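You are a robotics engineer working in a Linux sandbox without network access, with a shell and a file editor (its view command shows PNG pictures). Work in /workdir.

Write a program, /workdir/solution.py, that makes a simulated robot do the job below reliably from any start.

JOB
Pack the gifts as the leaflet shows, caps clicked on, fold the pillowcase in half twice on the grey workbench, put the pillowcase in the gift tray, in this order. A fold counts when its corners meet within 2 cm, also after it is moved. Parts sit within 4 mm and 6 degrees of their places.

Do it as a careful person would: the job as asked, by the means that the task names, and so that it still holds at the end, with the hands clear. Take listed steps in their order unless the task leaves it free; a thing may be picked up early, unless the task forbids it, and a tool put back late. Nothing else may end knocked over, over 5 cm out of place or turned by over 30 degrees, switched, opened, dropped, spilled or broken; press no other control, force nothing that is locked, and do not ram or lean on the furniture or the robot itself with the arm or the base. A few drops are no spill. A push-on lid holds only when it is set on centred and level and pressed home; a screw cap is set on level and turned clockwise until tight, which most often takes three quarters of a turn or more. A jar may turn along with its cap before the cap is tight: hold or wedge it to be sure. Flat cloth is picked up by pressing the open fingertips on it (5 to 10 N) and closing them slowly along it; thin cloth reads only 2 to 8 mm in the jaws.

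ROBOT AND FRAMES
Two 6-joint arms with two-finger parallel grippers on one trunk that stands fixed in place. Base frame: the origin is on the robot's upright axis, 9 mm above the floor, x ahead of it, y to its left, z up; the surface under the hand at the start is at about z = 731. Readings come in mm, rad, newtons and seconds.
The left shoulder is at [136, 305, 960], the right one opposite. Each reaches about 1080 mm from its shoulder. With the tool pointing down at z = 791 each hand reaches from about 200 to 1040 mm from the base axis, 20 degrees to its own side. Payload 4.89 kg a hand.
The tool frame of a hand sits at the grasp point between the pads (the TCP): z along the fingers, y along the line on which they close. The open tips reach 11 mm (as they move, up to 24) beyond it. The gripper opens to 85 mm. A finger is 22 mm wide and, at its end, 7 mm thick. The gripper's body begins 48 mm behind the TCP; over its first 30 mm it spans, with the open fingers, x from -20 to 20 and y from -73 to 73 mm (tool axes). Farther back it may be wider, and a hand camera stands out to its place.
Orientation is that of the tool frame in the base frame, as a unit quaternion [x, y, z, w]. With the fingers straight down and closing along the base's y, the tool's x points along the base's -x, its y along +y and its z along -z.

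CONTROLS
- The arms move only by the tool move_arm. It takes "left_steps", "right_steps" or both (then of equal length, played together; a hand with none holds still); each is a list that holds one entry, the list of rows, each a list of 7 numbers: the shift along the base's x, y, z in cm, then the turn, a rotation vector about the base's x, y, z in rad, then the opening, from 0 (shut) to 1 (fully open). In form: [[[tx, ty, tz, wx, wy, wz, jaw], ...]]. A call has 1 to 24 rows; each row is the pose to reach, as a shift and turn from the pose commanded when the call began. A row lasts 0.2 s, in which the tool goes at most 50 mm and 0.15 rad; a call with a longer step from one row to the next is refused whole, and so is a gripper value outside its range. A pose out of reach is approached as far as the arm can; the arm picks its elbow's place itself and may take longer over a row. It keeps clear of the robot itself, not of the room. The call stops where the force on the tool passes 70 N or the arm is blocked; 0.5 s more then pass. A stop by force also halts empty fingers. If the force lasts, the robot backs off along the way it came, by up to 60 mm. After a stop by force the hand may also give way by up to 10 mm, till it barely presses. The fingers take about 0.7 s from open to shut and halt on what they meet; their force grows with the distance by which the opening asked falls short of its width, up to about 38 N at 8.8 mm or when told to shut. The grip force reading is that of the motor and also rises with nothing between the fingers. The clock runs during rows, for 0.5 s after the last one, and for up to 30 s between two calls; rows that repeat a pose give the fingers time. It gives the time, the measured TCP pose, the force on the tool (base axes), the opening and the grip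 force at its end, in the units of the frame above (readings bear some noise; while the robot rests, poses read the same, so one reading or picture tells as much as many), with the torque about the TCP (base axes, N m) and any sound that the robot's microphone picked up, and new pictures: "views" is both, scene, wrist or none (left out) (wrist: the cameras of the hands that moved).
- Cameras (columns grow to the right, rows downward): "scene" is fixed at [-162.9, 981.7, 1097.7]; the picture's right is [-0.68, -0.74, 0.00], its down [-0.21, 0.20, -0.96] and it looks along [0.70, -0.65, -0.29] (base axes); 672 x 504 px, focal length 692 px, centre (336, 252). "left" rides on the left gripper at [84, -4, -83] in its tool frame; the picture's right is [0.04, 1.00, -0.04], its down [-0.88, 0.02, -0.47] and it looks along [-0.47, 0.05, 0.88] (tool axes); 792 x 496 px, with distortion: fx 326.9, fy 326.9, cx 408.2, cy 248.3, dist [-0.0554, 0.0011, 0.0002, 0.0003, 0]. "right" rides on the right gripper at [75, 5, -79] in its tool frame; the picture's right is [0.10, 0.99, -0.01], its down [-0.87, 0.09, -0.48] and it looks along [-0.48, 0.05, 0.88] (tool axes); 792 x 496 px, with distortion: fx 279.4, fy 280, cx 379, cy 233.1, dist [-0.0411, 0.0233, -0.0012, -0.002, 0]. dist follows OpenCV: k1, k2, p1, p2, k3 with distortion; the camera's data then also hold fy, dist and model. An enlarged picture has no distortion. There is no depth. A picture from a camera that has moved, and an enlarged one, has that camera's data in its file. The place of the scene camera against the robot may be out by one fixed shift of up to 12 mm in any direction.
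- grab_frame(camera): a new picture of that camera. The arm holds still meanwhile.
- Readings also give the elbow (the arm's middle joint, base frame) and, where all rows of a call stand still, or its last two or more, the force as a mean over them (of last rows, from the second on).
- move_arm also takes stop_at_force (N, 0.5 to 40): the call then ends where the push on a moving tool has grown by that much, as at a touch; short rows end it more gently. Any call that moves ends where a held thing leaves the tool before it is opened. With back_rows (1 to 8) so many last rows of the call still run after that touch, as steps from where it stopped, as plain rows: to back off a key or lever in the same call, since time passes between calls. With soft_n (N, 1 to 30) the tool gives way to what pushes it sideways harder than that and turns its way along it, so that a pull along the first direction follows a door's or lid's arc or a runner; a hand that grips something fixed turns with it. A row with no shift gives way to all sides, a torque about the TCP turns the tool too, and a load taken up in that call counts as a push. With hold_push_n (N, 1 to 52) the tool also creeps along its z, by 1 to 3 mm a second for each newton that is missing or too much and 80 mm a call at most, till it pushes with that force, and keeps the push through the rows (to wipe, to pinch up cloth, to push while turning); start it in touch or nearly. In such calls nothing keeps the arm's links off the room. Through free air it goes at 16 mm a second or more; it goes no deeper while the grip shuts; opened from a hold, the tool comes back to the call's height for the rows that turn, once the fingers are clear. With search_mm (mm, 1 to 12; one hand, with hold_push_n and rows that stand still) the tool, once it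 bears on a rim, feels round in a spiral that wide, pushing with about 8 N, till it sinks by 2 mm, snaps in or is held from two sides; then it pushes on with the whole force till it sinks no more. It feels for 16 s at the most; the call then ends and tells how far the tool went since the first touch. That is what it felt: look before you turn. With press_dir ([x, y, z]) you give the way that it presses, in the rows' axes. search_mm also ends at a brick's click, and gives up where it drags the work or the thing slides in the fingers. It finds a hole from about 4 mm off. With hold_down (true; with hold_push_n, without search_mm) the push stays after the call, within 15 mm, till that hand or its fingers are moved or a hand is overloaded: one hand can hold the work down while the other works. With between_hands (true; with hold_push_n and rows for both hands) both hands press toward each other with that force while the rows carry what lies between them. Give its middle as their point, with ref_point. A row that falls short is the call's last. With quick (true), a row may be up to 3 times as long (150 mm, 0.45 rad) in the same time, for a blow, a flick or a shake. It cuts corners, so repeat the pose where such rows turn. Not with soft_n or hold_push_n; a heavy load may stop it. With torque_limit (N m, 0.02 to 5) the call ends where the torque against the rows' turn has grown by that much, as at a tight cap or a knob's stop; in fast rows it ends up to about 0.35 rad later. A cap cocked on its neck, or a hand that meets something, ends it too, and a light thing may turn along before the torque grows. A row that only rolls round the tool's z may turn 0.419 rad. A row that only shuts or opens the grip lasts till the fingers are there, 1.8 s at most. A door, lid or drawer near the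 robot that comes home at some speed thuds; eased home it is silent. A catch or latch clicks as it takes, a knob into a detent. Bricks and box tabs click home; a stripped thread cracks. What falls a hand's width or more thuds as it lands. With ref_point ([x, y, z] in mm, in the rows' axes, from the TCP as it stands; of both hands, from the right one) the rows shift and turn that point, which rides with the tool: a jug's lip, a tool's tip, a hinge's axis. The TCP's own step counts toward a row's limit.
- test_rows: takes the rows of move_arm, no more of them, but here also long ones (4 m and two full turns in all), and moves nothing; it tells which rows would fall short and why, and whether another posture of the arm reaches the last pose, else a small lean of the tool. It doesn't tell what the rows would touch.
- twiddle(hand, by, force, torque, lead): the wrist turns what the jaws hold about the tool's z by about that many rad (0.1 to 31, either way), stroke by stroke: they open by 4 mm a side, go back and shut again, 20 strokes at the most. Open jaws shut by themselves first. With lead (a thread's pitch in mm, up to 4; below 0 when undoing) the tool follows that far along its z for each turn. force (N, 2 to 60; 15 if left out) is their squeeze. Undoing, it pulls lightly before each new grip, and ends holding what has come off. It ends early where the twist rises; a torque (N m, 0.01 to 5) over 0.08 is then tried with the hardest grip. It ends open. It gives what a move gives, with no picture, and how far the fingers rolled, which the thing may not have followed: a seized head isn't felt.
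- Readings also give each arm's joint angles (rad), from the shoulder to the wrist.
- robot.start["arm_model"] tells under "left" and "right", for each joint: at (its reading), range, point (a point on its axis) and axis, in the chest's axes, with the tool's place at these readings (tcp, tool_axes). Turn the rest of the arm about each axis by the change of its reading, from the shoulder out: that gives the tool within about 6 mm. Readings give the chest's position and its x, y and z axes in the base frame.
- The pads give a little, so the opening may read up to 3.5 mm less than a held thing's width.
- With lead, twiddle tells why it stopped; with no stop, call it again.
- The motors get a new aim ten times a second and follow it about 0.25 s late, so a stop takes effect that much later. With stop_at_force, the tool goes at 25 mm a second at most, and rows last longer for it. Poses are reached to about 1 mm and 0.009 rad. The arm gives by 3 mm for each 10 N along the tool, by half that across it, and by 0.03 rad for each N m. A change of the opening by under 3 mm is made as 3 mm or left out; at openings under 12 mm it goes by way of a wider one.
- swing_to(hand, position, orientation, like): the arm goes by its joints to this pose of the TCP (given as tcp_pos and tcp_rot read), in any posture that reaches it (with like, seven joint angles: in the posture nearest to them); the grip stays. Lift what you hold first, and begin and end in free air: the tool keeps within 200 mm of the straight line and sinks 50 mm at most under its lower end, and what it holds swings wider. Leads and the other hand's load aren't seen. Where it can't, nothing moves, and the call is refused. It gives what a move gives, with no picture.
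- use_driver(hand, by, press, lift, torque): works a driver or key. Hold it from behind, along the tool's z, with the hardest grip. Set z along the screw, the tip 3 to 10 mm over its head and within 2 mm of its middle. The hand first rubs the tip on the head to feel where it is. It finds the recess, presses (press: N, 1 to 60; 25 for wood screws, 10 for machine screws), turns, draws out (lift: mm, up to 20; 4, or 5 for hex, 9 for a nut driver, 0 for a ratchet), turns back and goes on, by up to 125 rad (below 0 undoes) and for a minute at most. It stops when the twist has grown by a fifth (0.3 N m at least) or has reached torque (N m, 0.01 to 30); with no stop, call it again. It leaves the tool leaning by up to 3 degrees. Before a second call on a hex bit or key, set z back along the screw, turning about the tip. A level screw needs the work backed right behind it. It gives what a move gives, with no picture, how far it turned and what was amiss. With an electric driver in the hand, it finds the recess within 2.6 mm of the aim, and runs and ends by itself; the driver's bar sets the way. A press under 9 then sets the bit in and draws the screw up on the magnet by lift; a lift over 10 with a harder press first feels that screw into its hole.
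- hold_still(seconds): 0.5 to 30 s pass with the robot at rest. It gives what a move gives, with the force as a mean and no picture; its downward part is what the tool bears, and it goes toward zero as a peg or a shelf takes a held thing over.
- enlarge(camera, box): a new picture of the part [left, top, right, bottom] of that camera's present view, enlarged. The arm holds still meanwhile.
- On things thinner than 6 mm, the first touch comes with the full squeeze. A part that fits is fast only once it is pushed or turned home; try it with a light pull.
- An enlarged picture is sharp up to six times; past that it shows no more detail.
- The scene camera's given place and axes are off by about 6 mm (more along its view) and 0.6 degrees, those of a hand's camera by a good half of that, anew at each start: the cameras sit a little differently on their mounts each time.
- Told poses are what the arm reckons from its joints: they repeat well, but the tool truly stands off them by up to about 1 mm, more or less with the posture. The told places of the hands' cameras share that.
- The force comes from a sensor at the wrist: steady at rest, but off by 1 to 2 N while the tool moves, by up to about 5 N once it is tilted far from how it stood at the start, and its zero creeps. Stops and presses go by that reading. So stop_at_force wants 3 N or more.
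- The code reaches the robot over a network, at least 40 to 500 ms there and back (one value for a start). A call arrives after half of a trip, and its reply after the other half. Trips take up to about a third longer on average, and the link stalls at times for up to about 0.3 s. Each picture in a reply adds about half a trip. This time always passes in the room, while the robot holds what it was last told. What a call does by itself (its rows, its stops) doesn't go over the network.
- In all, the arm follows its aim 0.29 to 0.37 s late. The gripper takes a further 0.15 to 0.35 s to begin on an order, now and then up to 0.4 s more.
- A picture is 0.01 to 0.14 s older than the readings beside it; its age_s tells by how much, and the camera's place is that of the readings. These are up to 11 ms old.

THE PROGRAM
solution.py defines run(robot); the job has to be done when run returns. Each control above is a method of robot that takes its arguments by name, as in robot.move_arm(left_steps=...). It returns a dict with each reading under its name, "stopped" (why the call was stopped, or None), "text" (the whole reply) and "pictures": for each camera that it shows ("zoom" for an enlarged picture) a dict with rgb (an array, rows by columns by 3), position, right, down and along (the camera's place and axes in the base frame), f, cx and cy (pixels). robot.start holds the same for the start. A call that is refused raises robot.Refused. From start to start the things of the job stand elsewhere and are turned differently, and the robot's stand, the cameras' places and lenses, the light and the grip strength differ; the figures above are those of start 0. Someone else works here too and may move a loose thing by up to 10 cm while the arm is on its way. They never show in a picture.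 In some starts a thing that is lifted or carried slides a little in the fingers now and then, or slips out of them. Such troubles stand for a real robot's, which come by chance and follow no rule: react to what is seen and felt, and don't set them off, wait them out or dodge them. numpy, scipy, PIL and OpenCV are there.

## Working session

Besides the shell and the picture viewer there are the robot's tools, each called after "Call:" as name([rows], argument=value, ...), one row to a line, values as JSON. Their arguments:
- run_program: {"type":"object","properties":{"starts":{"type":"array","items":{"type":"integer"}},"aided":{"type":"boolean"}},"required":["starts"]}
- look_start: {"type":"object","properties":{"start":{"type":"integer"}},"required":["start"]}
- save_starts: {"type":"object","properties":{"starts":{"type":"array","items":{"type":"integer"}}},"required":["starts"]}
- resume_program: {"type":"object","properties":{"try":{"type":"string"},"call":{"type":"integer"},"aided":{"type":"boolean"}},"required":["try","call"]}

Start 0 reads:
time_s: 0.0
left_tcp_pos: [417.6, 493.2, 1042.7]
left_tcp_rot: [0.0, 1.0, -0.001, 0.0]
left_contact_force: [0.0, 0.0, 0.0]
left_wrist_torque: [0.0, 0.0, 0.0]
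left_opening: 85.0
left_gripper_force: 0.1
left_joint angles: [-0.579, -0.349, 0.0, 2.11, 1.761, 1.569, -0.579]
left_elbow: [-58.2, 335.0, 1359.0]
right_tcp_pos: [472.6, 42.4, 1004.4]
right_tcp_rot: [0.001, 1.0, 0.0, 0.001]
right_contact_force: [0.0, 0.0, 0.0]
right_wrist_torque: [0.0, 0.0, 0.0]
right_opening: 85.0
right_gripper_force: 0.2
right_joint angles: [0.625, 0.314, 0.0, 1.564, 1.878, 1.571, 0.625]
right_elbow: [162.1, -338.0, 1363.9]
chest position: [-0.0, 0.2, 960.1]
chest axes: [[1.0, -0.0005, 0.0], [0.0005, 1.0, 0.0], [0.0, 0.0, 1.0]]
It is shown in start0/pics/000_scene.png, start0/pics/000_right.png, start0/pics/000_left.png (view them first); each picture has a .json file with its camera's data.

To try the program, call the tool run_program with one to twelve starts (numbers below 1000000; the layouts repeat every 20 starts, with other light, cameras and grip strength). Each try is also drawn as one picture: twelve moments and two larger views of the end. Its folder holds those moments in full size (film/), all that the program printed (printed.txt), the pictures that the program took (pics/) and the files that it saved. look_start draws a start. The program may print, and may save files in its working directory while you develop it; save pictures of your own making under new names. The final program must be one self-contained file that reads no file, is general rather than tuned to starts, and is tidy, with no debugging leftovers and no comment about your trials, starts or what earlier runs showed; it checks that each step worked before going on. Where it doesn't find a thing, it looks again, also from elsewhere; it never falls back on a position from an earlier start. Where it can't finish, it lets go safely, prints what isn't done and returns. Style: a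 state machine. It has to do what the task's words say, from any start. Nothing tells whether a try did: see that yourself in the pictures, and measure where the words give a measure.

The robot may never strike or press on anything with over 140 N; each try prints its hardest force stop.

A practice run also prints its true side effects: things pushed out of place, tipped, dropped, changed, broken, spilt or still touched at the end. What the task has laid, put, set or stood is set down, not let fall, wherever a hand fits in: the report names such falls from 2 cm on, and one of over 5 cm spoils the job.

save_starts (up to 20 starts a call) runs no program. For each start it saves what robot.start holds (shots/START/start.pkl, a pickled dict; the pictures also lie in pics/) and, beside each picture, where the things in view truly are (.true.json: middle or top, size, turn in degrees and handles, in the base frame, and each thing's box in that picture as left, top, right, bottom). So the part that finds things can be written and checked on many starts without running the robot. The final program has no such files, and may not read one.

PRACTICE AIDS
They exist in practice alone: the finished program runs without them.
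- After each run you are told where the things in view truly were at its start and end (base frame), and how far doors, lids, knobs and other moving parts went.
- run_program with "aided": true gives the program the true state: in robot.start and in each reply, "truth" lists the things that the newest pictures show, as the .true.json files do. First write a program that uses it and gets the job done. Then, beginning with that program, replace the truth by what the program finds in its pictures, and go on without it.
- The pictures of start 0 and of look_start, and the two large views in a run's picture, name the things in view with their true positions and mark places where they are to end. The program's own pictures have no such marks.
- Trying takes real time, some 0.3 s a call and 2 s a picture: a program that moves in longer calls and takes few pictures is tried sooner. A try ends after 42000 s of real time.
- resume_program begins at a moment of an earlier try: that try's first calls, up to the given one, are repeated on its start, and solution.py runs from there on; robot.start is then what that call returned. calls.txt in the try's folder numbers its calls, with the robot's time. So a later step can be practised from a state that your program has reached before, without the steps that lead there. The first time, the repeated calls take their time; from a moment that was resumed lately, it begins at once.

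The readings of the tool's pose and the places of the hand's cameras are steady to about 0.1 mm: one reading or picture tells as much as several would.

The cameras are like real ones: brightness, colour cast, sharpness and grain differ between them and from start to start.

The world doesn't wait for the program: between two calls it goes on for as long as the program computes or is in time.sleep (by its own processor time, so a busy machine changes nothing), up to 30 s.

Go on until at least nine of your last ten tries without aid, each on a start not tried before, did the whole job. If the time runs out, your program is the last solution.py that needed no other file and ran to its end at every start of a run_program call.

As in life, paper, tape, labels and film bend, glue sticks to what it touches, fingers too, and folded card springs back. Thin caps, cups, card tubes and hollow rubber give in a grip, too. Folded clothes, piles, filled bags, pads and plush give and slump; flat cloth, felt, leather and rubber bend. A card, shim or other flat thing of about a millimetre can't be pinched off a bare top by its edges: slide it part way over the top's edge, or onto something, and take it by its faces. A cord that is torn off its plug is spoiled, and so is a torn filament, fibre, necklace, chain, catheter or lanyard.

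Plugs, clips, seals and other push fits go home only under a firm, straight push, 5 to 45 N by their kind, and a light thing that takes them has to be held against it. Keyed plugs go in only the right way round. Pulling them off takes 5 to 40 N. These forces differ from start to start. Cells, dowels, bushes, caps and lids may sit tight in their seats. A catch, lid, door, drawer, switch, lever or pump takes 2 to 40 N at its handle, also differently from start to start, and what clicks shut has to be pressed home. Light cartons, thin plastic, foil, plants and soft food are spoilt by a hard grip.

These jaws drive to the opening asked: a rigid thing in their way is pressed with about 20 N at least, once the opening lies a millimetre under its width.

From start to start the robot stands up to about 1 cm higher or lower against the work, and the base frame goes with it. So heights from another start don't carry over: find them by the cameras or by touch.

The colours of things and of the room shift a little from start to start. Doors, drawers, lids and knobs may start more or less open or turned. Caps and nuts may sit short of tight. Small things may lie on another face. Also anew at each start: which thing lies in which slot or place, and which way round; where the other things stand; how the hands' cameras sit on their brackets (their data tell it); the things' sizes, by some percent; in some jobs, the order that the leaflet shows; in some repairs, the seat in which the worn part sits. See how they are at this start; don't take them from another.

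```bash
cd /workdir && ls -laR . | head -50 && cat start0/pics/*.json; nproc; free -g; python3 -c "import cv2, numpy, scipy; print(cv2.__version__, numpy.__version__, scipy.__version__)"
```

```text
.:
total 16
drwxr-xr-x  4 agent agent 4096 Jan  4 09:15 .
drwxr-xr-x 22 root  root  4096 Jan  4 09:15 ..
drwxr-xr-x  2 agent agent 4096 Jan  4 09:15 pics
drwxr-xr-x  3 agent agent 4096 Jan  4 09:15 start0

./pics:
total 8
drwxr-xr-x 2 agent agent 4096 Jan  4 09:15 .
drwxr-xr-x 4 agent agent 4096 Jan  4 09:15 ..

./start0:
total 12
drwxr-xr-x 3 agent agent 4096 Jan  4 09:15 .
drwxr-xr-x 4 agent agent 4096 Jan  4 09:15 ..
drwxr-xr-x 2 agent agent 4096 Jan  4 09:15 pics

./start0/pics:
total 1512
drwxr-xr-x 2 agent agent   4096 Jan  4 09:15 .
drwxr-xr-x 3 agent agent   4096 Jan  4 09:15 ..
-rw-r--r-- 1 agent agent    273 Jan  1  1970 000_left.json
-rw-r--r-- 1 agent agent 528288 Jan  1  1970 000_left.png
-rw-r--r-- 1 agent agent    274 Jan  1  1970 000_right.json
-rw-r--r-- 1 agent agent 509217 Jan  1  1970 000_right.png
-rw-r--r-- 1 agent agent    198 Jan  1  1970 000_scene.json
-rw-r--r-- 1 agent agent 486743 Jan  1  1970 000_scene.png
{"position": [334.1, 490.0, 1125.4], "right": [-0.0397, 0.9987, 0.0336], "down": [0.8808, 0.0191, 0.473], "along": [0.4718, 0.0483, -0.8804], "f": 326.9, "cx": 408.2, "cy": 248.3, "fy": 326.9, "dist": [-0.0554, 0.0011, 0.0002, 0.0003, 0], "model": "radial", "age_s": 0.035}{"position": [397.6, 49.2, 1083.6], "right": [-0.1009, 0.9949, 0.0054], "down": [0.8714, 0.0858, 0.4831], "along": [0.4801, 0.0535, -0.8756], "f": 279.4, "cx": 379.0, "cy": 233.1, "fy": 280.0, "dist": [-0.0411, 0.0233, -0.0012, -0.002, 0], "model": "radial", "age_s": 0.045}{"position": [-162.9, 981.7, 1097.7], "right": [-0.6772, -0.7358, 0.0], "down": [-0.2145, 0.1974, -0.9566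], "along": [0.7038, -0.6478, -0.2915], "f": 692.4, "cx": 336.0, "cy": 252.0, "age_s": 0.037}2
               total        used        free      shared  buff/cache   available
Mem:               3           0           3           0           0           3
Swap:              0           0           0
4.12.0 2.3.5 1.16.1
```

View /workdir/start0/pics/000_scene.png

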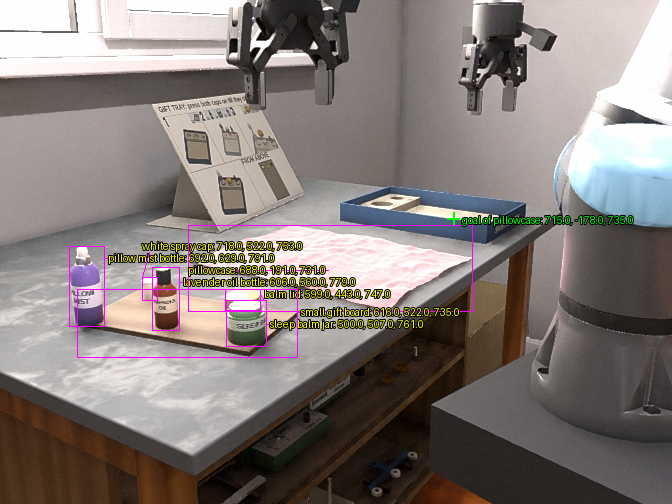

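View /workdir/start0/pics/000_right.png

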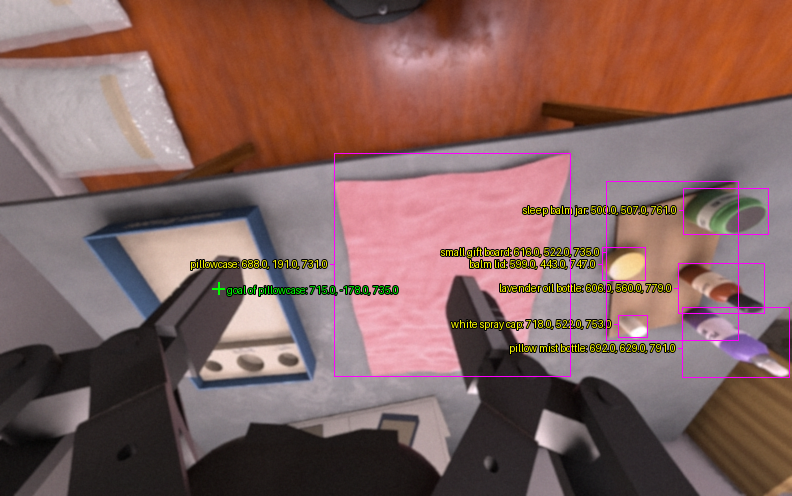

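View /workdir/start0/pics/000_left.png

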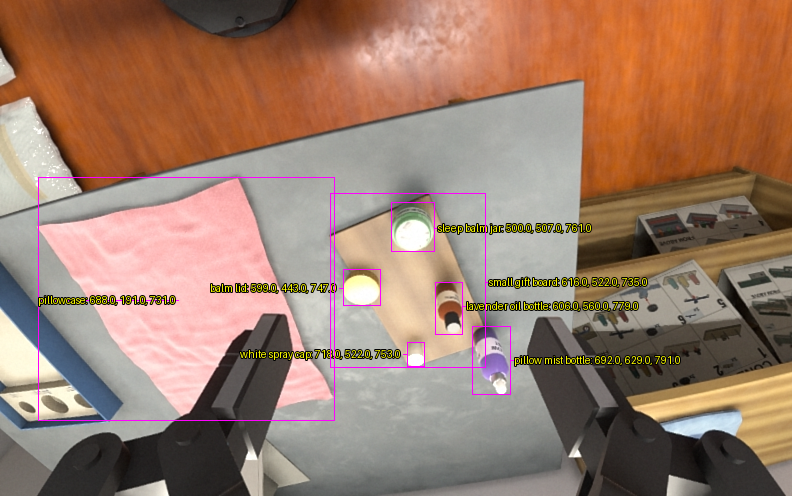

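Call:
save_starts(starts=[0,1,2,3,4,5,6,7,8,9])

```text
shots/0: start.pkl, pics/000_scene.true.json, pics/000_right.true.json, pics/000_left.true.json
shots/1: start.pkl, pics/000_scene.true.json, pics/000_right.true.json, pics/000_left.true.json
shots/2: start.pkl, pics/000_scene.true.json, pics/000_right.true.json, pics/000_left.true.json
shots/3: start.pkl, pics/000_scene.true.json, pics/000_right.true.json, pics/000_left.true.json
shots/4: start.pkl, pics/000_scene.true.json, pics/000_right.true.json, pics/000_left.true.json
shots/5: start.pkl, pics/000_scene.true.json, pics/000_right.true.json, pics/000_left.true.json
shots/6: start.pkl, pics/000_scene.true.json, pics/000_right.true.json, pics/000_left.true.json
shots/7: start.pkl, pics/000_scene.true.json, pics/000_right.true.json, pics/000_left.true.json
shots/8: start.pkl, pics/000_scene.true.json, pics/000_right.true.json, pics/000_left.true.json
shots/9: start.pkl, pics/000_scene.true.json, pics/000_right.true.json, pics/000_left.true.json
```

```bash
cd /workdir; ls -R shots/0; for f in shots/0/pics/*.true.json; do echo $f; cat $f; echo; done; python3 -c "
import pickle
d=pickle.load(open('shots/0/start.pkl','rb'))
for k,v in d.items():
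    if k=='pictures':
        for kk,vv in v.items(): print(kk,{a:(b.shape if a=='rgb' else b) for a,b in vv.items()})
    else: print(k,repr(v))
"
```

```text
shots/0:
pics
start.pkl

shots/0/pics:
000_left.json
000_left.png
000_left.true.json
000_right.json
000_right.png
000_right.true.json
000_scene.json
000_scene.png
000_scene.true.json
shots/0/pics/000_left.true.json
{"time_s": 0.0, "things": [{"name": "pillow mist bottle", "centre": [692.0, 629.0, 791.0], "size": [37.0, 37.0, 104.0], "yaw": -49.0, "tilt": 0, "foot_top_z": [739.0, 843.0], "box": [472, 326, 510, 394]}, {"name": "sleep balm jar", "centre": [500.0, 507.0, 761.0], "size": [49.0, 49.0, 45.0], "yaw": 4.0, "tilt": 0, "foot_top_z": [739.0, 784.0], "box": [391, 202, 434, 251]}, {"name": "lavender oil bottle", "centre": [606.0, 560.0, 779.0], "size": [31.0, 31.0, 80.0], "yaw": 139.0, "tilt": 0, "foot_top_z": [739.0, 819.0], "box": [435, 282, 462, 334]}, {"name": "white spray cap", "centre": [718.0, 522.0, 753.0], "size": [25.0, 25.0, 28.0], "yaw": -111.0, "tilt": 0, "foot_top_z": [739.0, 767.0], "box": [407, 342, 424, 366]}, {"name": "balm lid", "centre": [599.0, 443.0, 747.0], "size": [49.0, 49.0, 16.0], "yaw": 126.0, "tilt": 0, "foot_top_z": [739.0, 755.0], "box": [343, 269, 380, 305]}, {"name": "pillowcase", "centre": [688.0, 191.0, 731.0], "corners": [[914.0, 90.0, 733.0], [846.0, 383.0, 732.0], [452.0, 298.0, 732.0], [520.0, 4.0, 732.0]], "top_z": 733.0, "own_corners": [[452.0, 298.0, 732.0], [520.0, 4.0, 732.0], [914.0, 90.0, 733.0], [846.0, 383.0, 732.0]], "lies_open": 1.0, "box": [38, 177, 334, 420]}, {"name": "grey workbench", "top": [865.0, 203.0, 731.0], "size": [1190.0, 800.0], "yaw": -76.0}, {"name": "gift tray", "top": [715.0, -178.0, 735.0], "size": [214.0, 247.0], "yaw": -76.0}, {"name": "small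 gift board", "centre": [616.0, 522.0, 735.0], "size": [140.0, 265.0, 8.0], "yaw": -65.0, "tilt": 0, "foot_top_z": [731.0, 739.0], "box": [330, 193, 485, 367]}]}
shots/0/pics/000_right.true.json
{"time_s": 0.0, "things": [{"name": "pillow mist bottle", "centre": [692.0, 629.0, 791.0], "size": [37.0, 37.0, 104.0], "yaw": -49.0, "tilt": 0, "foot_top_z": [739.0, 843.0], "box": [682, 307, 789, 377]}, {"name": "sleep balm jar", "centre": [500.0, 507.0, 761.0], "size": [49.0, 49.0, 45.0], "yaw": 4.0, "tilt": 0, "foot_top_z": [739.0, 784.0], "box": [683, 188, 768, 234]}, {"name": "lavender oil bottle", "centre": [606.0, 560.0, 779.0], "size": [31.0, 31.0, 80.0], "yaw": 139.0, "tilt": 0, "foot_top_z": [739.0, 819.0], "box": [678, 263, 764, 313]}, {"name": "white spray cap", "centre": [718.0, 522.0, 753.0], "size": [25.0, 25.0, 28.0], "yaw": -111.0, "tilt": 0, "foot_top_z": [739.0, 767.0], "box": [618, 315, 647, 337]}, {"name": "balm lid", "centre": [599.0, 443.0, 747.0], "size": [49.0, 49.0, 16.0], "yaw": 126.0, "tilt": 0, "foot_top_z": [739.0, 755.0], "box": [602, 247, 645, 280]}, {"name": "pillowcase", "centre": [688.0, 191.0, 731.0], "corners": [[914.0, 90.0, 733.0], [846.0, 383.0, 732.0], [452.0, 298.0, 732.0], [520.0, 4.0, 732.0]], "top_z": 733.0, "own_corners": [[452.0, 298.0, 732.0], [520.0, 4.0, 732.0], [914.0, 90.0, 733.0], [846.0, 383.0, 732.0]], "lies_open": 1.0, "box": [334, 153, 570, 376]}, {"name": "grey workbench", "top": [865.0, 203.0, 731.0], "size": [1190.0, 800.0], "yaw": -76.0}, {"name": "gift tray", "top": [715.0, -178.0, 735.0], "size": [214.0, 247.0], "yaw": -76.0}, {"name": "small gift board", "centre": [616.0, 522.0, 735.0], "size": [140.0, 265.0, 8.0], "yaw": -65.0, "tilt": 0, "foot_top_z": [731.0, 739.0], "box": [606, 181, 738, 340]}]}
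shots/0/pics/000_scene.true.json
{"time_s": 0.0, "things": [{"name": "pillow mist bottle", "centre": [692.0, 629.0, 791.0], "size": [37.0, 37.0, 104.0], "yaw": -49.0, "tilt": 0, "foot_top_z": [739.0, 843.0], "box": [69, 246, 104, 326]}, {"name": "sleep balm jar", "centre": [500.0, 507.0, 761.0], "size": [49.0, 49.0, 45.0], "yaw": 4.0, "tilt": 0, "foot_top_z": [739.0, 784.0], "box": [226, 300, 266, 346]}, {"name": "lavender oil bottle", "centre": [606.0, 560.0, 779.0], "size": [31.0, 31.0, 80.0], "yaw": 139.0, "tilt": 0, "foot_top_z": [739.0, 819.0], "box": [152, 267, 179, 330]}, {"name": "white spray cap", "centre": [718.0, 522.0, 753.0], "size": [25.0, 25.0, 28.0], "yaw": -111.0, "tilt": 0, "foot_top_z": [739.0, 767.0], "box": [142, 277, 157, 300]}, {"name": "balm lid", "centre": [599.0, 443.0, 747.0], "size": [49.0, 49.0, 16.0], "yaw": 126.0, "tilt": 0, "foot_top_z": [739.0, 755.0], "box": [225, 289, 260, 310]}, {"name": "pillowcase", "centre": [688.0, 191.0, 731.0], "corners": [[914.0, 90.0, 733.0], [846.0, 383.0, 732.0], [452.0, 298.0, 732.0], [520.0, 4.0, 732.0]], "top_z": 733.0, "own_corners": [[452.0, 298.0, 732.0], [520.0, 4.0, 732.0], [914.0, 90.0, 733.0], [846.0, 383.0, 732.0]], "lies_open": 1.0, "box": [188, 225, 472, 311]}, {"name": "grey workbench", "top": [865.0, 203.0, 731.0], "size": [1190.0, 800.0], "yaw": -76.0}, {"name": "gift tray", "top": [715.0, -178.0, 735.0], "size": [214.0, 247.0], "yaw": -76.0}, {"name": "small gift board", "centre": [616.0, 522.0, 735.0], "size": [140.0, 265.0, 8.0], "yaw": -65.0, "tilt": 0, "foot_top_z": [731.0, 739.0], "box": [77, 289, 297, 357]}]}
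stopped None
text 'time_s: 0.0\nleft_tcp_pos: [417.6, 493.2, 1042.7]\nleft_tcp_rot: [0.0, 1.0, -0.001, 0.0]\nleft_contact_force: [0.0, 0.0, 0.0]\nleft_wrist_torque: [0.0, 0.0, 0.0]\nleft_opening: 85.0\nleft_gripper_force: 0.1\nleft_joint angles: [-0.579, -0.349, 0.0, 2.11, 1.761, 1.569, -0.579]\nleft_elbow: [-58.2, 335.0, 1359.0]\nright_tcp_pos: [472.6, 42.4, 1004.4]\nright_tcp_rot: [0.001, 1.0, 0.0, 0.001]\nright_contact_force: [0.0, 0.0, 0.0]\nright_wrist_torque: [0.0, 0.0, 0.0]\nright_opening: 85.0\nright_gripper_force: 0.2\nright_joint angles: [0.625, 0.314, 0.0, 1.564, 1.878, 1.571, 0.625]\nright_elbow: [162.1, -338.0, 1363.9]\nchest position: [-0.0, 0.2, 960.1]\nchest axes: [[1.0, -0.0005, 0.0], [0.0005, 1.0, 0.0], [0.0, 0.0, 1.0]]'
time_s 0.0
left_tcp_pos [417.6, 493.2, 1042.7]
left_tcp_rot [0.0, 1.0, -0.001, 0.0]
left_contact_force [0.0, 0.0, 0.0]
left_wrist_torque [0.0, 0.0, 0.0]
left_opening 85.0
left_gripper_force 0.1
left_joint angles [-0.579, -0.349, 0.0, 2.11, 1.761, 1.569, -0.579]
left_elbow [-58.2, 335.0, 1359.0]
right_tcp_pos [472.6, 42.4, 1004.4]
right_tcp_rot [0.001, 1.0, 0.0, 0.001]
right_contact_force [0.0, 0.0, 0.0]
right_wrist_torque [0.0, 0.0, 0.0]
right_opening 85.0
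right_gripper_force 0.2
right_joint angles [0.625, 0.314, 0.0, 1.564, 1.878, 1.571, 0.625]
right_elbow [162.1, -338.0, 1363.9]
chest position [-0.0, 0.2, 960.1]
chest axes [[1.0, -0.0005, 0.0], [0.0005, 1.0, 0.0], [0.0, 0.0, 1.0]]
scene {'position': array([-162.9,  981.7, 1097.7]), 'right': array([-0.6772, -0.7358,  0.    ]), 'down': array([-0.2145,  0.1974, -0.9566]), 'along': array([ 0.7038, -0.6478, -0.2915]), 'f': 692.4, 'cx': 336.0, 'cy': 252.0, 'age_s': 0.037, 'rgb': (504, 672, 3)}
right {'position': array([ 397.6,   49.2, 1083.6]), 'right': array([-0.1009,  0.9949,  0.0054]), 'down': array([0.8714, 0.0858, 0.4831]), 'along': array([ 0.4801,  0.0535, -0.8756]), 'f': 279.4, 'cx': 379.0, 'cy': 233.1, 'fy': 280.0, 'dist': array([-0.0411,  0.0233, -0.0012, -0.002 ,  0.    ]), 'model': 'radial', 'age_s': 0.045, 'rgb': (496, 792, 3)}
left {'position': array([ 334.1,  490. , 1125.4]), 'right': array([-0.0397,  0.9987,  0.0336]), 'down': array([0.8808, 0.0191, 0.473 ]), 'along': array([ 0.4718,  0.0483, -0.8804]), 'f': 326.9, 'cx': 408.2, 'cy': 248.3, 'fy': 326.9, 'dist': array([-0.0554,  0.0011,  0.0002,  0.0003,  0.    ]), 'model': 'radial', 'age_s': 0.035, 'rgb': (496, 792, 3)}
arm_model {'left': {'at': [-0.57962, -0.34889, 0.0, 2.11063, 1.76051, 1.56992, -0.57962], 'range': [[-2.96706, 2.96706], [-1.65806, 1.95477], [0.0, 0.0], [0.03491, 2.86234], [-1.15192, 4.76475], [-2.96706, 2.96706], [-3.05433, 3.05433]], 'point': [[60.0, 420.0, 0.0], [135.6, 304.5, 0.0], [135.6, 304.5, 0.0], [-57.7, 334.5, 399.4], [264.3, 545.4, 325.0], [333.8, 439.1, 325.0], [417.4, 493.7, 224.9]], 'axis': [[0.0, 0.0, -1.0], [-0.5478, 0.8366, 0.0], [0.0, 0.0, 0.0], [-0.5478, 0.8366, 0.0], [0.5478, -0.8366, 0.0], [0.8366, 0.5478, -0.0013], [0.0005, 0.0015, 1.0]], 'slides': [False, False, False, False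, False, False, False], 'tcp': [417.4, 493.5, 82.8], 'tool_axes': [[-1.0, -0.0001, 0.0005], [-0.0001, 1.0, -0.0015], [-0.0005, -0.0015, -1.0]]}, 'right': {'at': [0.62465, 0.31346, 0.0, 1.56329, 1.87797, 1.57097, 0.62535], 'range': [[-2.96706, 2.96706], [-1.65806, 1.95477], [0.0, 0.0], [0.03491, 2.86234], [-1.15192, 4.76475], [-2.96706, 2.96706], [-3.05433, 3.05433]], 'point': [[60.0, -420.0, 0.0], [-20.7, -308.1, 0.0], [-20.7, -308.1, 0.0], [162.2, -337.7, 404.3], [465.4, -119.1, 286.2], [391.1, -16.0, 286.2], [472.4, 42.5, 186.3]], 'axis': [[0.0, 0.0, 1.0], [-0.5849, 0.8111, 0.0], [0.0, 0.0, 0.0], [-0.5849, 0.8111, 0.0], [0.5849, -0.8111, 0.0], [-0.8111, -0.5849, -0.0012], [0.0011, 0.0006, -1.0]], 'slides': [False, False, False, False, False, False, False], 'tcp': [472.5, 42.6, 44.3], 'tool_axes': [[-1.0, 0.0006, -0.0011], [0.0006, 1.0, 0.0006], [0.0011, 0.0006, -1.0]]}}
```

Call:
save_starts(starts=[10,11,12,13,14,15,16,17,18,19])

```text
shots/10: start.pkl, pics/000_scene.true.json, pics/000_right.true.json, pics/000_left.true.json
shots/11: start.pkl, pics/000_scene.true.json, pics/000_right.true.json, pics/000_left.true.json
shots/12: start.pkl, pics/000_scene.true.json, pics/000_right.true.json, pics/000_left.true.json
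shots/13: start.pkl, pics/000_scene.true.json, pics/000_right.true.json, pics/000_left.true.json
shots/14: start.pkl, pics/000_scene.true.json, pics/000_right.true.json, pics/000_left.true.json
shots/15: start.pkl, pics/000_scene.true.json, pics/000_right.true.json, pics/000_left.true.json
shots/16: start.pkl, pics/000_scene.true.json, pics/000_right.true.json, pics/000_left.true.json
shots/17: start.pkl, pics/000_scene.true.json, pics/000_right.true.json, pics/000_left.true.json
shots/18: start.pkl, pics/000_scene.true.json, pics/000_right.true.json, pics/000_left.true.json
shots/19: start.pkl, pics/000_scene.true.json, pics/000_right.true.json, pics/000_left.true.json
```

```bash
cd /workdir; mkdir -p v; cat > mont.py <<'E'
import sys,cv2,numpy as np
def mont(files,out,cols=3,scale=1.0,label=True):
    ims=[]
    for f in files:
        im=cv2.imread(f) if isinstance(f,str) else f
        if scale!=1: im=cv2.resize(im,None,fx=scale,fy=scale,interpolation=cv2.INTER_AREA if scale<1 else cv2.INTER_CUBIC)
        if label and isinstance(f,str): cv2.putText(im,f[-34:],(3,14),0,0.45,(0,255,255),1)
        ims.append(im)
    h=max(i.shape[0] for i in ims);w=max(i.shape[1] for i in ims)
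    rows=(len(ims)+cols-1)//cols
    M=np.zeros((rows*h,cols*w,3),np.uint8)
    for k,i in enumerate(ims):
        M[k//cols*h:k//cols*h+i.shape[0],k%cols*w:k%cols*w+i.shape[1]]=i
    cv2.imwrite(out,M)
if __name__=='__main__':
    mont(sys.argv[4:],sys.argv[1],int(sys.argv[2]),float(sys.argv[3]))
E
python3 mont.py v/scene.jpg 4 0.7 $(for i in $(seq 0 19); do echo shots/$i/pics/000_scene.png; done)
python3 - <<'E'
import json,pickle,numpy as np
for s in range(20):
    d=pickle.load(open(f'shots/{s}/start.pkl','rb'))
    T={}
    for c in ('scene','left','right'):
        for t in json.load(open(f'shots/{s}/pics/000_{c}.true.json'))['things']: T[t['name']]=t
    print(s,'L',d['left_tcp_pos'],'R',d['right_tcp_pos'],'scene',d['pictures']['scene']['position'], d['chest position'])
    for n,t in T.items():
        print('    ',n,t.get('centre',t.get('top')),t.get('size',t.get('corners')),t.get('yaw'),t.get('tilt',''))
E
```

```text
0 L [417.6, 493.2, 1042.7] R [472.6, 42.4, 1004.4] scene [-162.9  981.7 1097.7] [-0.0, 0.2, 960.1]
     pillow mist bottle [692.0, 629.0, 791.0] [37.0, 37.0, 104.0] -49.0 0
     sleep balm jar [500.0, 507.0, 761.0] [49.0, 49.0, 45.0] 4.0 0
     lavender oil bottle [606.0, 560.0, 779.0] [31.0, 31.0, 80.0] 139.0 0
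     white spray cap [718.0, 522.0, 753.0] [25.0, 25.0, 28.0] -111.0 0
     balm lid [599.0, 443.0, 747.0] [49.0, 49.0, 16.0] 126.0 0
     pillowcase [688.0, 191.0, 731.0] [[914.0, 90.0, 733.0], [846.0, 383.0, 732.0], [452.0, 298.0, 732.0], [520.0, 4.0, 732.0]] None 
     grey workbench [865.0, 203.0, 731.0] [1190.0, 800.0] -76.0 
     gift tray [715.0, -178.0, 735.0] [214.0, 247.0] -76.0 
     small gift board [616.0, 522.0, 735.0] [140.0, 265.0, 8.0] -65.0 0
1 L [665.7, 350.4, 1063.5] R [614.9, -184.1, 984.4] scene [-114.4 1222.4 1252. ] [-0.2, 0.1, 960.0]
     pillow mist bottle [639.0, 324.0, 788.0] [35.0, 35.0, 97.0] 152.0 0
     sleep balm jar [489.0, 311.0, 761.0] [46.0, 46.0, 42.0] -63.0 0
     lavender oil bottle [625.0, 209.0, 777.0] [29.0, 29.0, 75.0] -41.0 0
     white spray cap [753.0, 229.0, 753.0] [23.0, 23.0, 26.0] 15.0 0
     balm lid [709.0, 295.0, 747.0] [46.0, 46.0, 15.0] -1.0 0
     pillowcase [638.0, -65.0, 732.0] [[833.0, -218.0, 733.0], [837.0, 84.0, 732.0], [434.0, 94.0, 732.0], [431.0, -208.0, 732.0]] None 
     grey workbench [812.0, -96.0, 731.0] [1190.0, 800.0] -90.0 
     gift tray [616.0, -430.0, 750.0] [208.0, 314.0, 37.0] -90.0 0
     small gift board [622.0, 269.0, 735.0] [139.0, 297.0, 9.0] -110.0 0
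     gift set leaflet [1009.0, -68.0, 858.0] [403.0, 185.0, 254.0] -85.0 0
2 L [644.3, 307.9, 1031.6] R [682.8, -256.8, 1002.9] scene [ 277.8 1002.4 1367.3] [0.1, 0.0, 960.1]
     pillow mist bottle [635.0, 298.0, 797.0] [36.0, 36.0, 100.0] -36.0 0
     sleep balm jar [423.0, 363.0, 765.0] [47.0, 47.0, 43.0] 90.0 12
     lavender oil bottle [471.0, 255.0, 786.0] [30.0, 30.0, 77.0] 107.0 0
     white spray cap [612.0, 198.0, 761.0] [24.0, 24.0, 27.0] 61.0 0
     balm lid [395.0, 218.0, 755.0] [47.0, 47.0, 15.0] -38.0 0
     pillowcase [519.0, -63.0, 740.0] [[694.0, -237.0, 741.0], [734.0, 61.0, 740.0], [335.0, 120.0, 740.0], [295.0, -179.0, 740.0]] None 
     grey workbench [688.0, -114.0, 739.0] [1190.0, 800.0] -97.0 
     gift tray [453.0, -423.0, 758.0] [214.0, 322.0, 38.0] -97.0 0
     gift set leaflet [905.0, -176.0, 870.0] [414.0, 190.0, 261.0] -117.0 0
     small gift board [497.0, 267.0, 743.0] [126.0, 295.0, 9.0] -97.0 0
3 L [616.1, 326.3, 1011.0] R [551.1, -102.7, 1046.1] scene [ -54.4  923.5 1287.5] [0.1, 0.1, 959.9]
     pillow mist bottle [657.0, 317.0, 798.0] [39.0, 39.0, 110.0] -26.0 0
     sleep balm jar [437.0, 303.0, 767.0] [52.0, 52.0, 47.0] 163.0 0
     lavender oil bottle [507.0, 359.0, 786.0] [33.0, 33.0, 84.0] -45.0 0
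     white spray cap [639.0, 359.0, 758.0] [26.0, 26.0, 30.0] -110.0 0
     balm lid [490.0, 230.0, 752.0] [52.0, 52.0, 17.0] 162.0 0
     pillowcase [558.0, -12.0, 737.0] [[754.0, -163.0, 738.0], [756.0, 138.0, 737.0], [353.0, 146.0, 737.0], [351.0, -156.0, 737.0]] None 
     grey workbench [732.0, -41.0, 736.0] [1190.0, 800.0] -90.0 
     gift tray [539.0, -377.0, 757.0] [235.0, 354.0, 42.0] -90.0 0
     small gift board [562.0, 317.0, 740.0] [146.0, 265.0, 7.0] -63.0 0
4 L [584.1, 406.3, 1080.2] R [623.4, -151.6, 1019.9] scene [ -99.3  895.7 1370.1] [-0.1, -0.1, 960.0]
     pillow mist bottle [480.0, 418.0, 795.0] [35.0, 35.0, 98.0] -55.0 0
     sleep balm jar [420.0, 324.0, 759.0] [46.0, 46.0, 42.0] -165.0 0
     lavender oil bottle [671.0, 408.0, 784.0] [29.0, 29.0, 75.0] -78.0 0
     white spray cap [567.0, 419.0, 759.0] [24.0, 24.0, 26.0] 160.0 0
     balm lid [593.0, 349.0, 754.0] [46.0, 46.0, 15.0] -82.0 0
     pillowcase [576.0, 43.0, 738.0] [[774.0, -105.0, 740.0], [772.0, 196.0, 739.0], [369.0, 198.0, 739.0], [372.0, -104.0, 739.0]] None 
     grey workbench [751.0, 16.0, 738.0] [1190.0, 800.0] -89.0 
     gift tray [562.0, -323.0, 757.0] [209.0, 315.0, 38.0] -89.0 0
     small gift board [555.0, 390.0, 742.0] [128.0, 264.0, 8.0] -106.0 0
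     gift set leaflet [945.0, 4.0, 875.0] [436.0, 200.0, 275.0] -80.0 0
5 L [509.6, 233.4, 1074.6] R [549.0, -113.0, 1075.2] scene [ 138.8  958.6 1373.1] [-0.1, 0.0, 960.1]
     pillow mist bottle [761.0, 227.0, 813.0] [40.0, 40.0, 113.0] 27.0 0
     sleep balm jar [575.0, 310.0, 781.0] [53.0, 53.0, 49.0] -104.0 0
     lavender oil bottle [538.0, 277.0, 800.0] [34.0, 34.0, 87.0] -2.0 0
     white spray cap [668.0, 425.0, 762.0] [27.0, 27.0, 30.0] -10.0 90
     balm lid [750.0, 346.0, 765.0] [53.0, 53.0, 17.0] -46.0 0
     pillowcase [643.0, -9.0, 749.0] [[815.0, -187.0, 751.0], [860.0, 111.0, 749.0], [462.0, 176.0, 749.0], [418.0, -122.0, 749.0]] None 
     grey workbench [811.0, -63.0, 748.0] [1190.0, 800.0] -98.0 
     gift tray [572.0, -368.0, 770.0] [241.0, 363.0, 43.0] -98.0 0
     small gift board [652.0, 311.0, 752.0] [146.0, 265.0, 8.0] -101.0 0
6 L [731.1, 315.2, 985.9] R [614.0, -296.4, 1005.0] scene [ 671.6 1428.5 1152.6] [-0.1, 0.0, 960.0]
     pillow mist bottle [679.0, 155.0, 793.0] [39.0, 39.0, 110.0] 26.0 0
     sleep balm jar [639.0, 266.0, 762.0] [52.0, 52.0, 48.0] -31.0 0
     lavender oil bottle [582.0, 194.0, 780.0] [33.0, 33.0, 85.0] 156.0 0
     white spray cap [729.0, 132.0, 753.0] [26.0, 26.0, 30.0] -175.0 0
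     balm lid [526.0, 215.0, 747.0] [52.0, 52.0, 17.0] 77.0 0
     pillowcase [600.0, -94.0, 731.0] [[763.0, -281.0, 733.0], [824.0, 14.0, 731.0], [430.0, 100.0, 731.0], [369.0, -195.0, 731.0]] None 
     grey workbench [765.0, -158.0, 731.0] [1190.0, 800.0] -101.0 
     gift tray [509.0, -449.0, 752.0] [235.0, 355.0, 42.0] -101.0 0
     small gift board [647.0, 223.0, 734.0] [146.0, 259.0, 7.0] -106.0 0
     gift set leaflet [978.0, -246.0, 859.0] [408.0, 187.0, 258.0] -117.0 0
7 L [521.9, 203.7, 1033.8] R [494.9, -263.2, 1064.2] scene [ 131.8  912.9 1121.3] [0.0, -0.0, 960.0]
     pillow mist bottle [569.0, 178.0, 799.0] [39.0, 39.0, 111.0] -91.0 0
     sleep balm jar [641.0, 262.0, 775.0] [52.0, 52.0, 48.0] 179.0 0
     lavender oil bottle [754.0, 289.0, 793.0] [33.0, 33.0, 85.0] 111.0 0
     white spray cap [703.0, 269.0, 766.0] [27.0, 27.0, 30.0] -61.0 0
     balm lid [818.0, 185.0, 759.0] [52.0, 52.0, 17.0] -177.0 0
     pillowcase [695.0, -99.0, 744.0] [[864.0, -280.0, 745.0], [915.0, 17.0, 744.0], [519.0, 90.0, 744.0], [468.0, -207.0, 744.0]] None 
     grey workbench [862.0, -156.0, 743.0] [1190.0, 800.0] -99.0 
     gift tray [617.0, -456.0, 764.0] [238.0, 358.0, 43.0] -99.0 0
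     small gift board [769.0, 232.0, 747.0] [138.0, 259.0, 8.0] -91.0 0
8 L [487.8, 497.6, 1039.6] R [560.1, -19.5, 1028.3] scene [ -55.7 1076.3 1157.7] [0.0, 0.3, 960.0]
     pillow mist bottle [598.0, 461.0, 810.0] [37.0, 37.0, 104.0] 132.0 0
     sleep balm jar [416.0, 514.0, 777.0] [49.0, 49.0, 45.0] -55.0 14
     lavender oil bottle [451.0, 429.0, 798.0] [31.0, 31.0, 80.0] -88.0 0
     white spray cap [553.0, 418.0, 772.0] [25.0, 25.0, 28.0] -125.0 0
     balm lid [656.0, 378.0, 766.0] [49.0, 49.0, 16.0] 75.0 0
     pillowcase [612.0, 130.0, 750.0] [[815.0, -11.0, 752.0], [802.0, 290.0, 750.0], [399.0, 278.0, 750.0], [412.0, -23.0, 750.0]] None 
     grey workbench [787.0, 110.0, 750.0] [1190.0, 800.0] -87.0 
     gift tray [610.0, -235.0, 769.0] [223.0, 335.0, 40.0] -87.0 0
     small gift board [560.0, 448.0, 754.0] [144.0, 263.0, 9.0] -95.0 0
9 L [544.2, 135.1, 1068.0] R [545.5, -325.9, 1071.4] scene [ 316.2  911.8 1306.1] [-0.1, 0.1, 959.7]
     pillow mist bottle [771.0, 96.0, 799.0] [39.0, 39.0, 110.0] 62.0 0
     sleep balm jar [652.0, 238.0, 776.0] [52.0, 52.0, 48.0] 154.0 0
     lavender oil bottle [814.0, 312.0, 760.0] [33.0, 33.0, 85.0] 167.0 90
     white spray cap [843.0, 134.0, 767.0] [27.0, 27.0, 30.0] 100.0 0
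     balm lid [687.0, 149.0, 760.0] [52.0, 52.0, 17.0] 57.0 0
     pillowcase [689.0, -140.0, 745.0] [[841.0, -335.0, 746.0], [918.0, -44.0, 745.0], [530.0, 64.0, 745.0], [453.0, -227.0, 745.0]] None 
     grey workbench [850.0, -212.0, 744.0] [1190.0, 800.0] -104.0 
     gift tray [578.0, -488.0, 765.0] [236.0, 357.0, 42.0] -104.0 0
     small gift board [749.0, 192.0, 748.0] [134.0, 259.0, 8.0] -104.0 0
10 L [655.9, 318.9, 1007.8] R [548.4, -115.8, 995.1] scene [ 246.2 1413.5 1302.2] [-0.1, 0.0, 960.0]
     pillow mist bottle [697.0, 281.0, 799.0] [36.0, 36.0, 102.0] 156.0 0
     sleep balm jar [488.0, 337.0, 768.0] [48.0, 48.0, 44.0] 90.0 17
     lavender oil bottle [733.0, 214.0, 787.0] [30.0, 30.0, 78.0] -3.0 0
     white spray cap [728.0, 346.0, 762.0] [25.0, 25.0, 27.0] -174.0 0
     balm lid [611.0, 272.0, 756.0] [48.0, 48.0, 16.0] -81.0 0
     pillowcase [609.0, -26.0, 741.0] [[783.0, -202.0, 743.0], [826.0, 96.0, 741.0], [428.0, 158.0, 741.0], [385.0, -140.0, 741.0]] None 
     grey workbench [778.0, -79.0, 740.0] [1190.0, 800.0] -98.0 
     gift tray [540.0, -385.0, 760.0] [218.0, 329.0, 39.0] -98.0 0
     small gift board [634.0, 313.0, 744.0] [138.0, 271.0, 8.0] -109.0 0
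11 L [447.6, 412.8, 1045.0] R [559.0, -32.7, 1032.1] scene [-168.6  920.8 1106.5] [-0.1, 0.0, 960.1]
     pillow mist bottle [687.0, 474.0, 788.0] [35.0, 35.0, 98.0] 19.0 0
     sleep balm jar [471.0, 454.0, 760.0] [46.0, 46.0, 43.0] -93.0 0
     lavender oil bottle [604.0, 486.0, 777.0] [29.0, 29.0, 76.0] 39.0 0
     white spray cap [451.0, 379.0, 752.0] [24.0, 24.0, 26.0] -112.0 0
     balm lid [565.0, 427.0, 747.0] [46.0, 46.0, 15.0] -178.0 0
     pillowcase [686.0, 133.0, 731.0] [[910.0, 28.0, 733.0], [846.0, 323.0, 731.0], [451.0, 242.0, 731.0], [515.0, -52.0, 731.0]] None 
     grey workbench [862.0, 142.0, 731.0] [1190.0, 800.0] -77.0 
     gift tray [746.0, -228.0, 749.0] [210.0, 317.0, 38.0] -77.0 0
     small gift board [577.0, 457.0, 735.0] [140.0, 284.0, 9.0] -77.0 0
12 L [551.8, 98.1, 1044.8] R [685.2, -384.9, 1017.8] scene [ 279.6  860.  1407.6] [-0.0, 0.1, 960.1]
     pillow mist bottle [539.0, 95.0, 803.0] [40.0, 40.0, 111.0] -4.0 0
     sleep balm jar [502.0, 199.0, 772.0] [53.0, 53.0, 48.0] 177.0 0
     lavender oil bottle [641.0, 201.0, 790.0] [33.0, 33.0, 86.0] -66.0 0
     white spray cap [751.0, 102.0, 763.0] [27.0, 27.0, 30.0] -3.0 0
     balm lid [798.0, 147.0, 756.0] [53.0, 53.0, 17.0] -66.0 0
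     pillowcase [602.0, -167.0, 740.0] [[756.0, -361.0, 742.0], [830.0, -69.0, 740.0], [441.0, 35.0, 740.0], [367.0, -257.0, 740.0]] None 
     grey workbench [764.0, -238.0, 740.0] [1190.0, 800.0] -104.0 
     gift tray [495.0, -517.0, 761.0] [239.0, 360.0, 43.0] -104.0 0
     small gift board [649.0, 142.0, 744.0] [129.0, 302.0, 8.0] -92.0 0
     gift set leaflet [958.0, -319.0, 874.0] [427.0, 196.0, 270.0] -104.0 0
13 L [410.2, 460.4, 1013.8] R [560.5, 12.2, 1030.5] scene [-108.6 1063.3 1114.4] [-0.1, -0.0, 959.9]
     pillow mist bottle [616.0, 467.0, 796.0] [40.0, 40.0, 111.0] 94.0 0
     sleep balm jar [378.0, 436.0, 765.0] [52.0, 52.0, 48.0] -8.0 0
     lavender oil bottle [450.0, 527.0, 784.0] [33.0, 33.0, 86.0] -128.0 0
     white spray cap [457.0, 462.0, 756.0] [27.0, 27.0, 30.0] -153.0 0
     balm lid [496.0, 393.0, 746.0] [52.0, 52.0, 17.0] -2.0 10
     pillowcase [614.0, 148.0, 734.0] [[841.0, 48.0, 735.0], [771.0, 341.0, 734.0], [378.0, 253.0, 734.0], [448.0, -41.0, 734.0]] None 
     grey workbench [791.0, 161.0, 733.0] [1190.0, 800.0] -76.0 
     gift tray [682.0, -211.0, 754.0] [238.0, 359.0, 43.0] -76.0 0
     small gift board [493.0, 489.0, 737.0] [136.0, 261.0, 8.0] -68.0 0
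14 L [541.5, 469.2, 1098.2] R [555.9, -71.8, 1054.5] scene [ 247.7 1253.7 1128.1] [0.1, 0.1, 960.0]
     pillow mist bottle [717.0, 475.0, 809.0] [36.0, 36.0, 101.0] 6.0 0
     sleep balm jar [439.0, 389.0, 776.0] [48.0, 48.0, 44.0] 74.0 13
     lavender oil bottle [626.0, 459.0, 797.0] [30.0, 30.0, 78.0] 33.0 0
     white spray cap [514.0, 507.0, 772.0] [24.0, 24.0, 27.0] -22.0 0
     balm lid [444.0, 532.0, 766.0] [48.0, 48.0, 16.0] -106.0 0
     pillowcase [692.0, 160.0, 750.0] [[917.0, 59.0, 752.0], [849.0, 353.0, 750.0], [456.0, 266.0, 750.0], [524.0, -27.0, 750.0]] None 
     grey workbench [868.0, 172.0, 750.0] [1190.0, 800.0] -76.0 
     gift tray [758.0, -199.0, 769.0] [217.0, 326.0, 39.0] -76.0 0
     small gift board [574.0, 502.0, 754.0] [131.0, 285.0, 8.0] -77.0 0
15 L [534.6, 386.3, 1014.6] R [559.0, -40.1, 1076.4] scene [-335.3 1053.2 1523.7] [-0.0, 0.2, 959.9]
     pillow mist bottle [499.0, 318.0, 779.0] [34.0, 34.0, 97.0] 36.0 0
     sleep balm jar [786.0, 440.0, 751.0] [45.0, 45.0, 42.0] -68.0 0
     lavender oil bottle [582.0, 460.0, 776.0] [29.0, 29.0, 74.0] -146.0 0
     white spray cap [630.0, 378.0, 752.0] [23.0, 23.0, 26.0] -155.0 0
     balm lid [707.0, 410.0, 746.0] [45.0, 45.0, 15.0] 17.0 0
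     pillowcase [627.0, 47.0, 731.0] [[805.0, -124.0, 733.0], [840.0, 175.0, 731.0], [441.0, 227.0, 731.0], [406.0, -73.0, 731.0]] None 
     grey workbench [797.0, -1.0, 731.0] [1190.0, 800.0] -96.0 
     gift tray [567.0, -313.0, 749.0] [207.0, 312.0, 37.0] -96.0 0
     small gift board [637.0, 389.0, 735.0] [144.0, 270.0, 8.0] -109.0 0
16 L [665.7, 361.9, 1007.1] R [523.0, -201.4, 1048.5] scene [  183.6 -1142.6  1246.1] [-0.1, 0.0, 960.1]
     pillow mist bottle [500.0, 292.0, 807.0] [35.0, 35.0, 100.0] 131.0 0
     sleep balm jar [496.0, 410.0, 771.0] [47.0, 47.0, 43.0] -48.0 0
     lavender oil bottle [802.0, 256.0, 764.0] [30.0, 30.0, 77.0] 86.0 90
     white spray cap [669.0, 210.0, 761.0] [24.0, 24.0, 27.0] -8.0 90
     balm lid [579.0, 331.0, 765.0] [47.0, 47.0, 15.0] -3.0 0
     pillowcase [607.0, -11.0, 750.0] [[774.0, -194.0, 751.0], [828.0, 102.0, 750.0], [432.0, 180.0, 750.0], [378.0, -117.0, 750.0]] None 
     grey workbench [773.0, -71.0, 749.0] [1190.0, 800.0] -100.0 
     gift tray [524.0, -367.0, 768.0] [213.0, 322.0, 38.0] -100.0 0
     small gift board [621.0, 310.0, 753.0] [141.0, 264.0, 8.0] -92.0 0
17 L [555.0, 523.6, 1015.2] R [627.2, -42.2, 980.5] scene [  391.2 -1123.4  1142.9] [-0.1, 0.0, 960.1]
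     pillow mist bottle [664.0, 523.0, 754.0] [38.0, 38.0, 107.0] 122.0 90
     sleep balm jar [415.0, 399.0, 766.0] [50.0, 50.0, 46.0] 150.0 0
     lavender oil bottle [636.0, 381.0, 776.0] [32.0, 32.0, 82.0] 119.0 0
     white spray cap [501.0, 461.0, 758.0] [26.0, 26.0, 29.0] 21.0 0
     balm lid [451.0, 310.0, 751.0] [50.0, 50.0, 16.0] -104.0 0
     pillowcase [603.0, 79.0, 735.0] [[818.0, -43.0, 737.0], [778.0, 256.0, 736.0], [378.0, 207.0, 736.0], [419.0, -92.0, 736.0]] None 
     grey workbench [780.0, 75.0, 735.0] [1190.0, 800.0] -82.0 
     gift tray [635.0, -285.0, 755.0] [228.0, 344.0, 41.0] -82.0 0
     small gift board [494.0, 405.0, 739.0] [126.0, 261.0, 9.0] -60.0 0
     gift set leaflet [1017.0, -106.0, 862.0] [403.0, 185.0, 255.0] -73.0 0
18 L [634.4, 452.2, 1011.5] R [552.0, -96.2, 1083.0] scene [  301.9 -1155.7  1273.8] [-0.1, -0.1, 959.9]
     pillow mist bottle [389.0, 251.0, 801.0] [40.0, 40.0, 113.0] 31.0 0
     sleep balm jar [364.0, 327.0, 769.0] [53.0, 53.0, 49.0] -123.0 0
     lavender oil bottle [548.0, 390.0, 788.0] [34.0, 34.0, 87.0] -179.0 0
     white spray cap [478.0, 266.0, 760.0] [27.0, 27.0, 30.0] -170.0 0
     balm lid [634.0, 281.0, 753.0] [53.0, 53.0, 17.0] -6.0 0
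     pillowcase [545.0, 12.0, 737.0] [[743.0, -136.0, 739.0], [741.0, 165.0, 737.0], [338.0, 168.0, 737.0], [340.0, -134.0, 737.0]] None 
     grey workbench [720.0, -15.0, 737.0] [1190.0, 800.0] -89.0 
     gift tray [530.0, -353.0, 758.0] [241.0, 363.0, 43.0] -89.0 0
     small gift board [504.0, 322.0, 740.0] [142.0, 294.0, 8.0] -82.0 0
     gift set leaflet [911.0, -74.0, 878.0] [448.0, 206.0, 283.0] -71.0 0
19 L [620.1, 454.4, 1059.5] R [560.8, -8.0, 1004.6] scene [-509.3  940.  1527.5] [0.1, -0.1, 960.1]
     pillow mist bottle [602.0, 481.0, 747.0] [35.0, 35.0, 98.0] 3.0 90
     sleep balm jar [379.0, 308.0, 755.0] [46.0, 46.0, 42.0] 33.0 12
     lavender oil bottle [539.0, 437.0, 768.0] [29.0, 29.0, 75.0] 25.0 0
     white spray cap [417.0, 389.0, 751.0] [23.0, 23.0, 26.0] -164.0 0
     balm lid [474.0, 436.0, 742.0] [46.0, 46.0, 15.0] -97.0 11
     pillowcase [576.0, 67.0, 731.0] [[784.0, -67.0, 732.0], [761.0, 233.0, 731.0], [359.0, 207.0, 731.0], [382.0, -94.0, 731.0]] None 
     grey workbench [753.0, 52.0, 730.0] [1190.0, 800.0] -85.0 
     gift tray [587.0, -299.0, 749.0] [209.0, 315.0, 38.0] -85.0 0
     small gift board [530.0, 344.0, 734.0] [145.0, 260.0, 8.0] -90.0 0
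```

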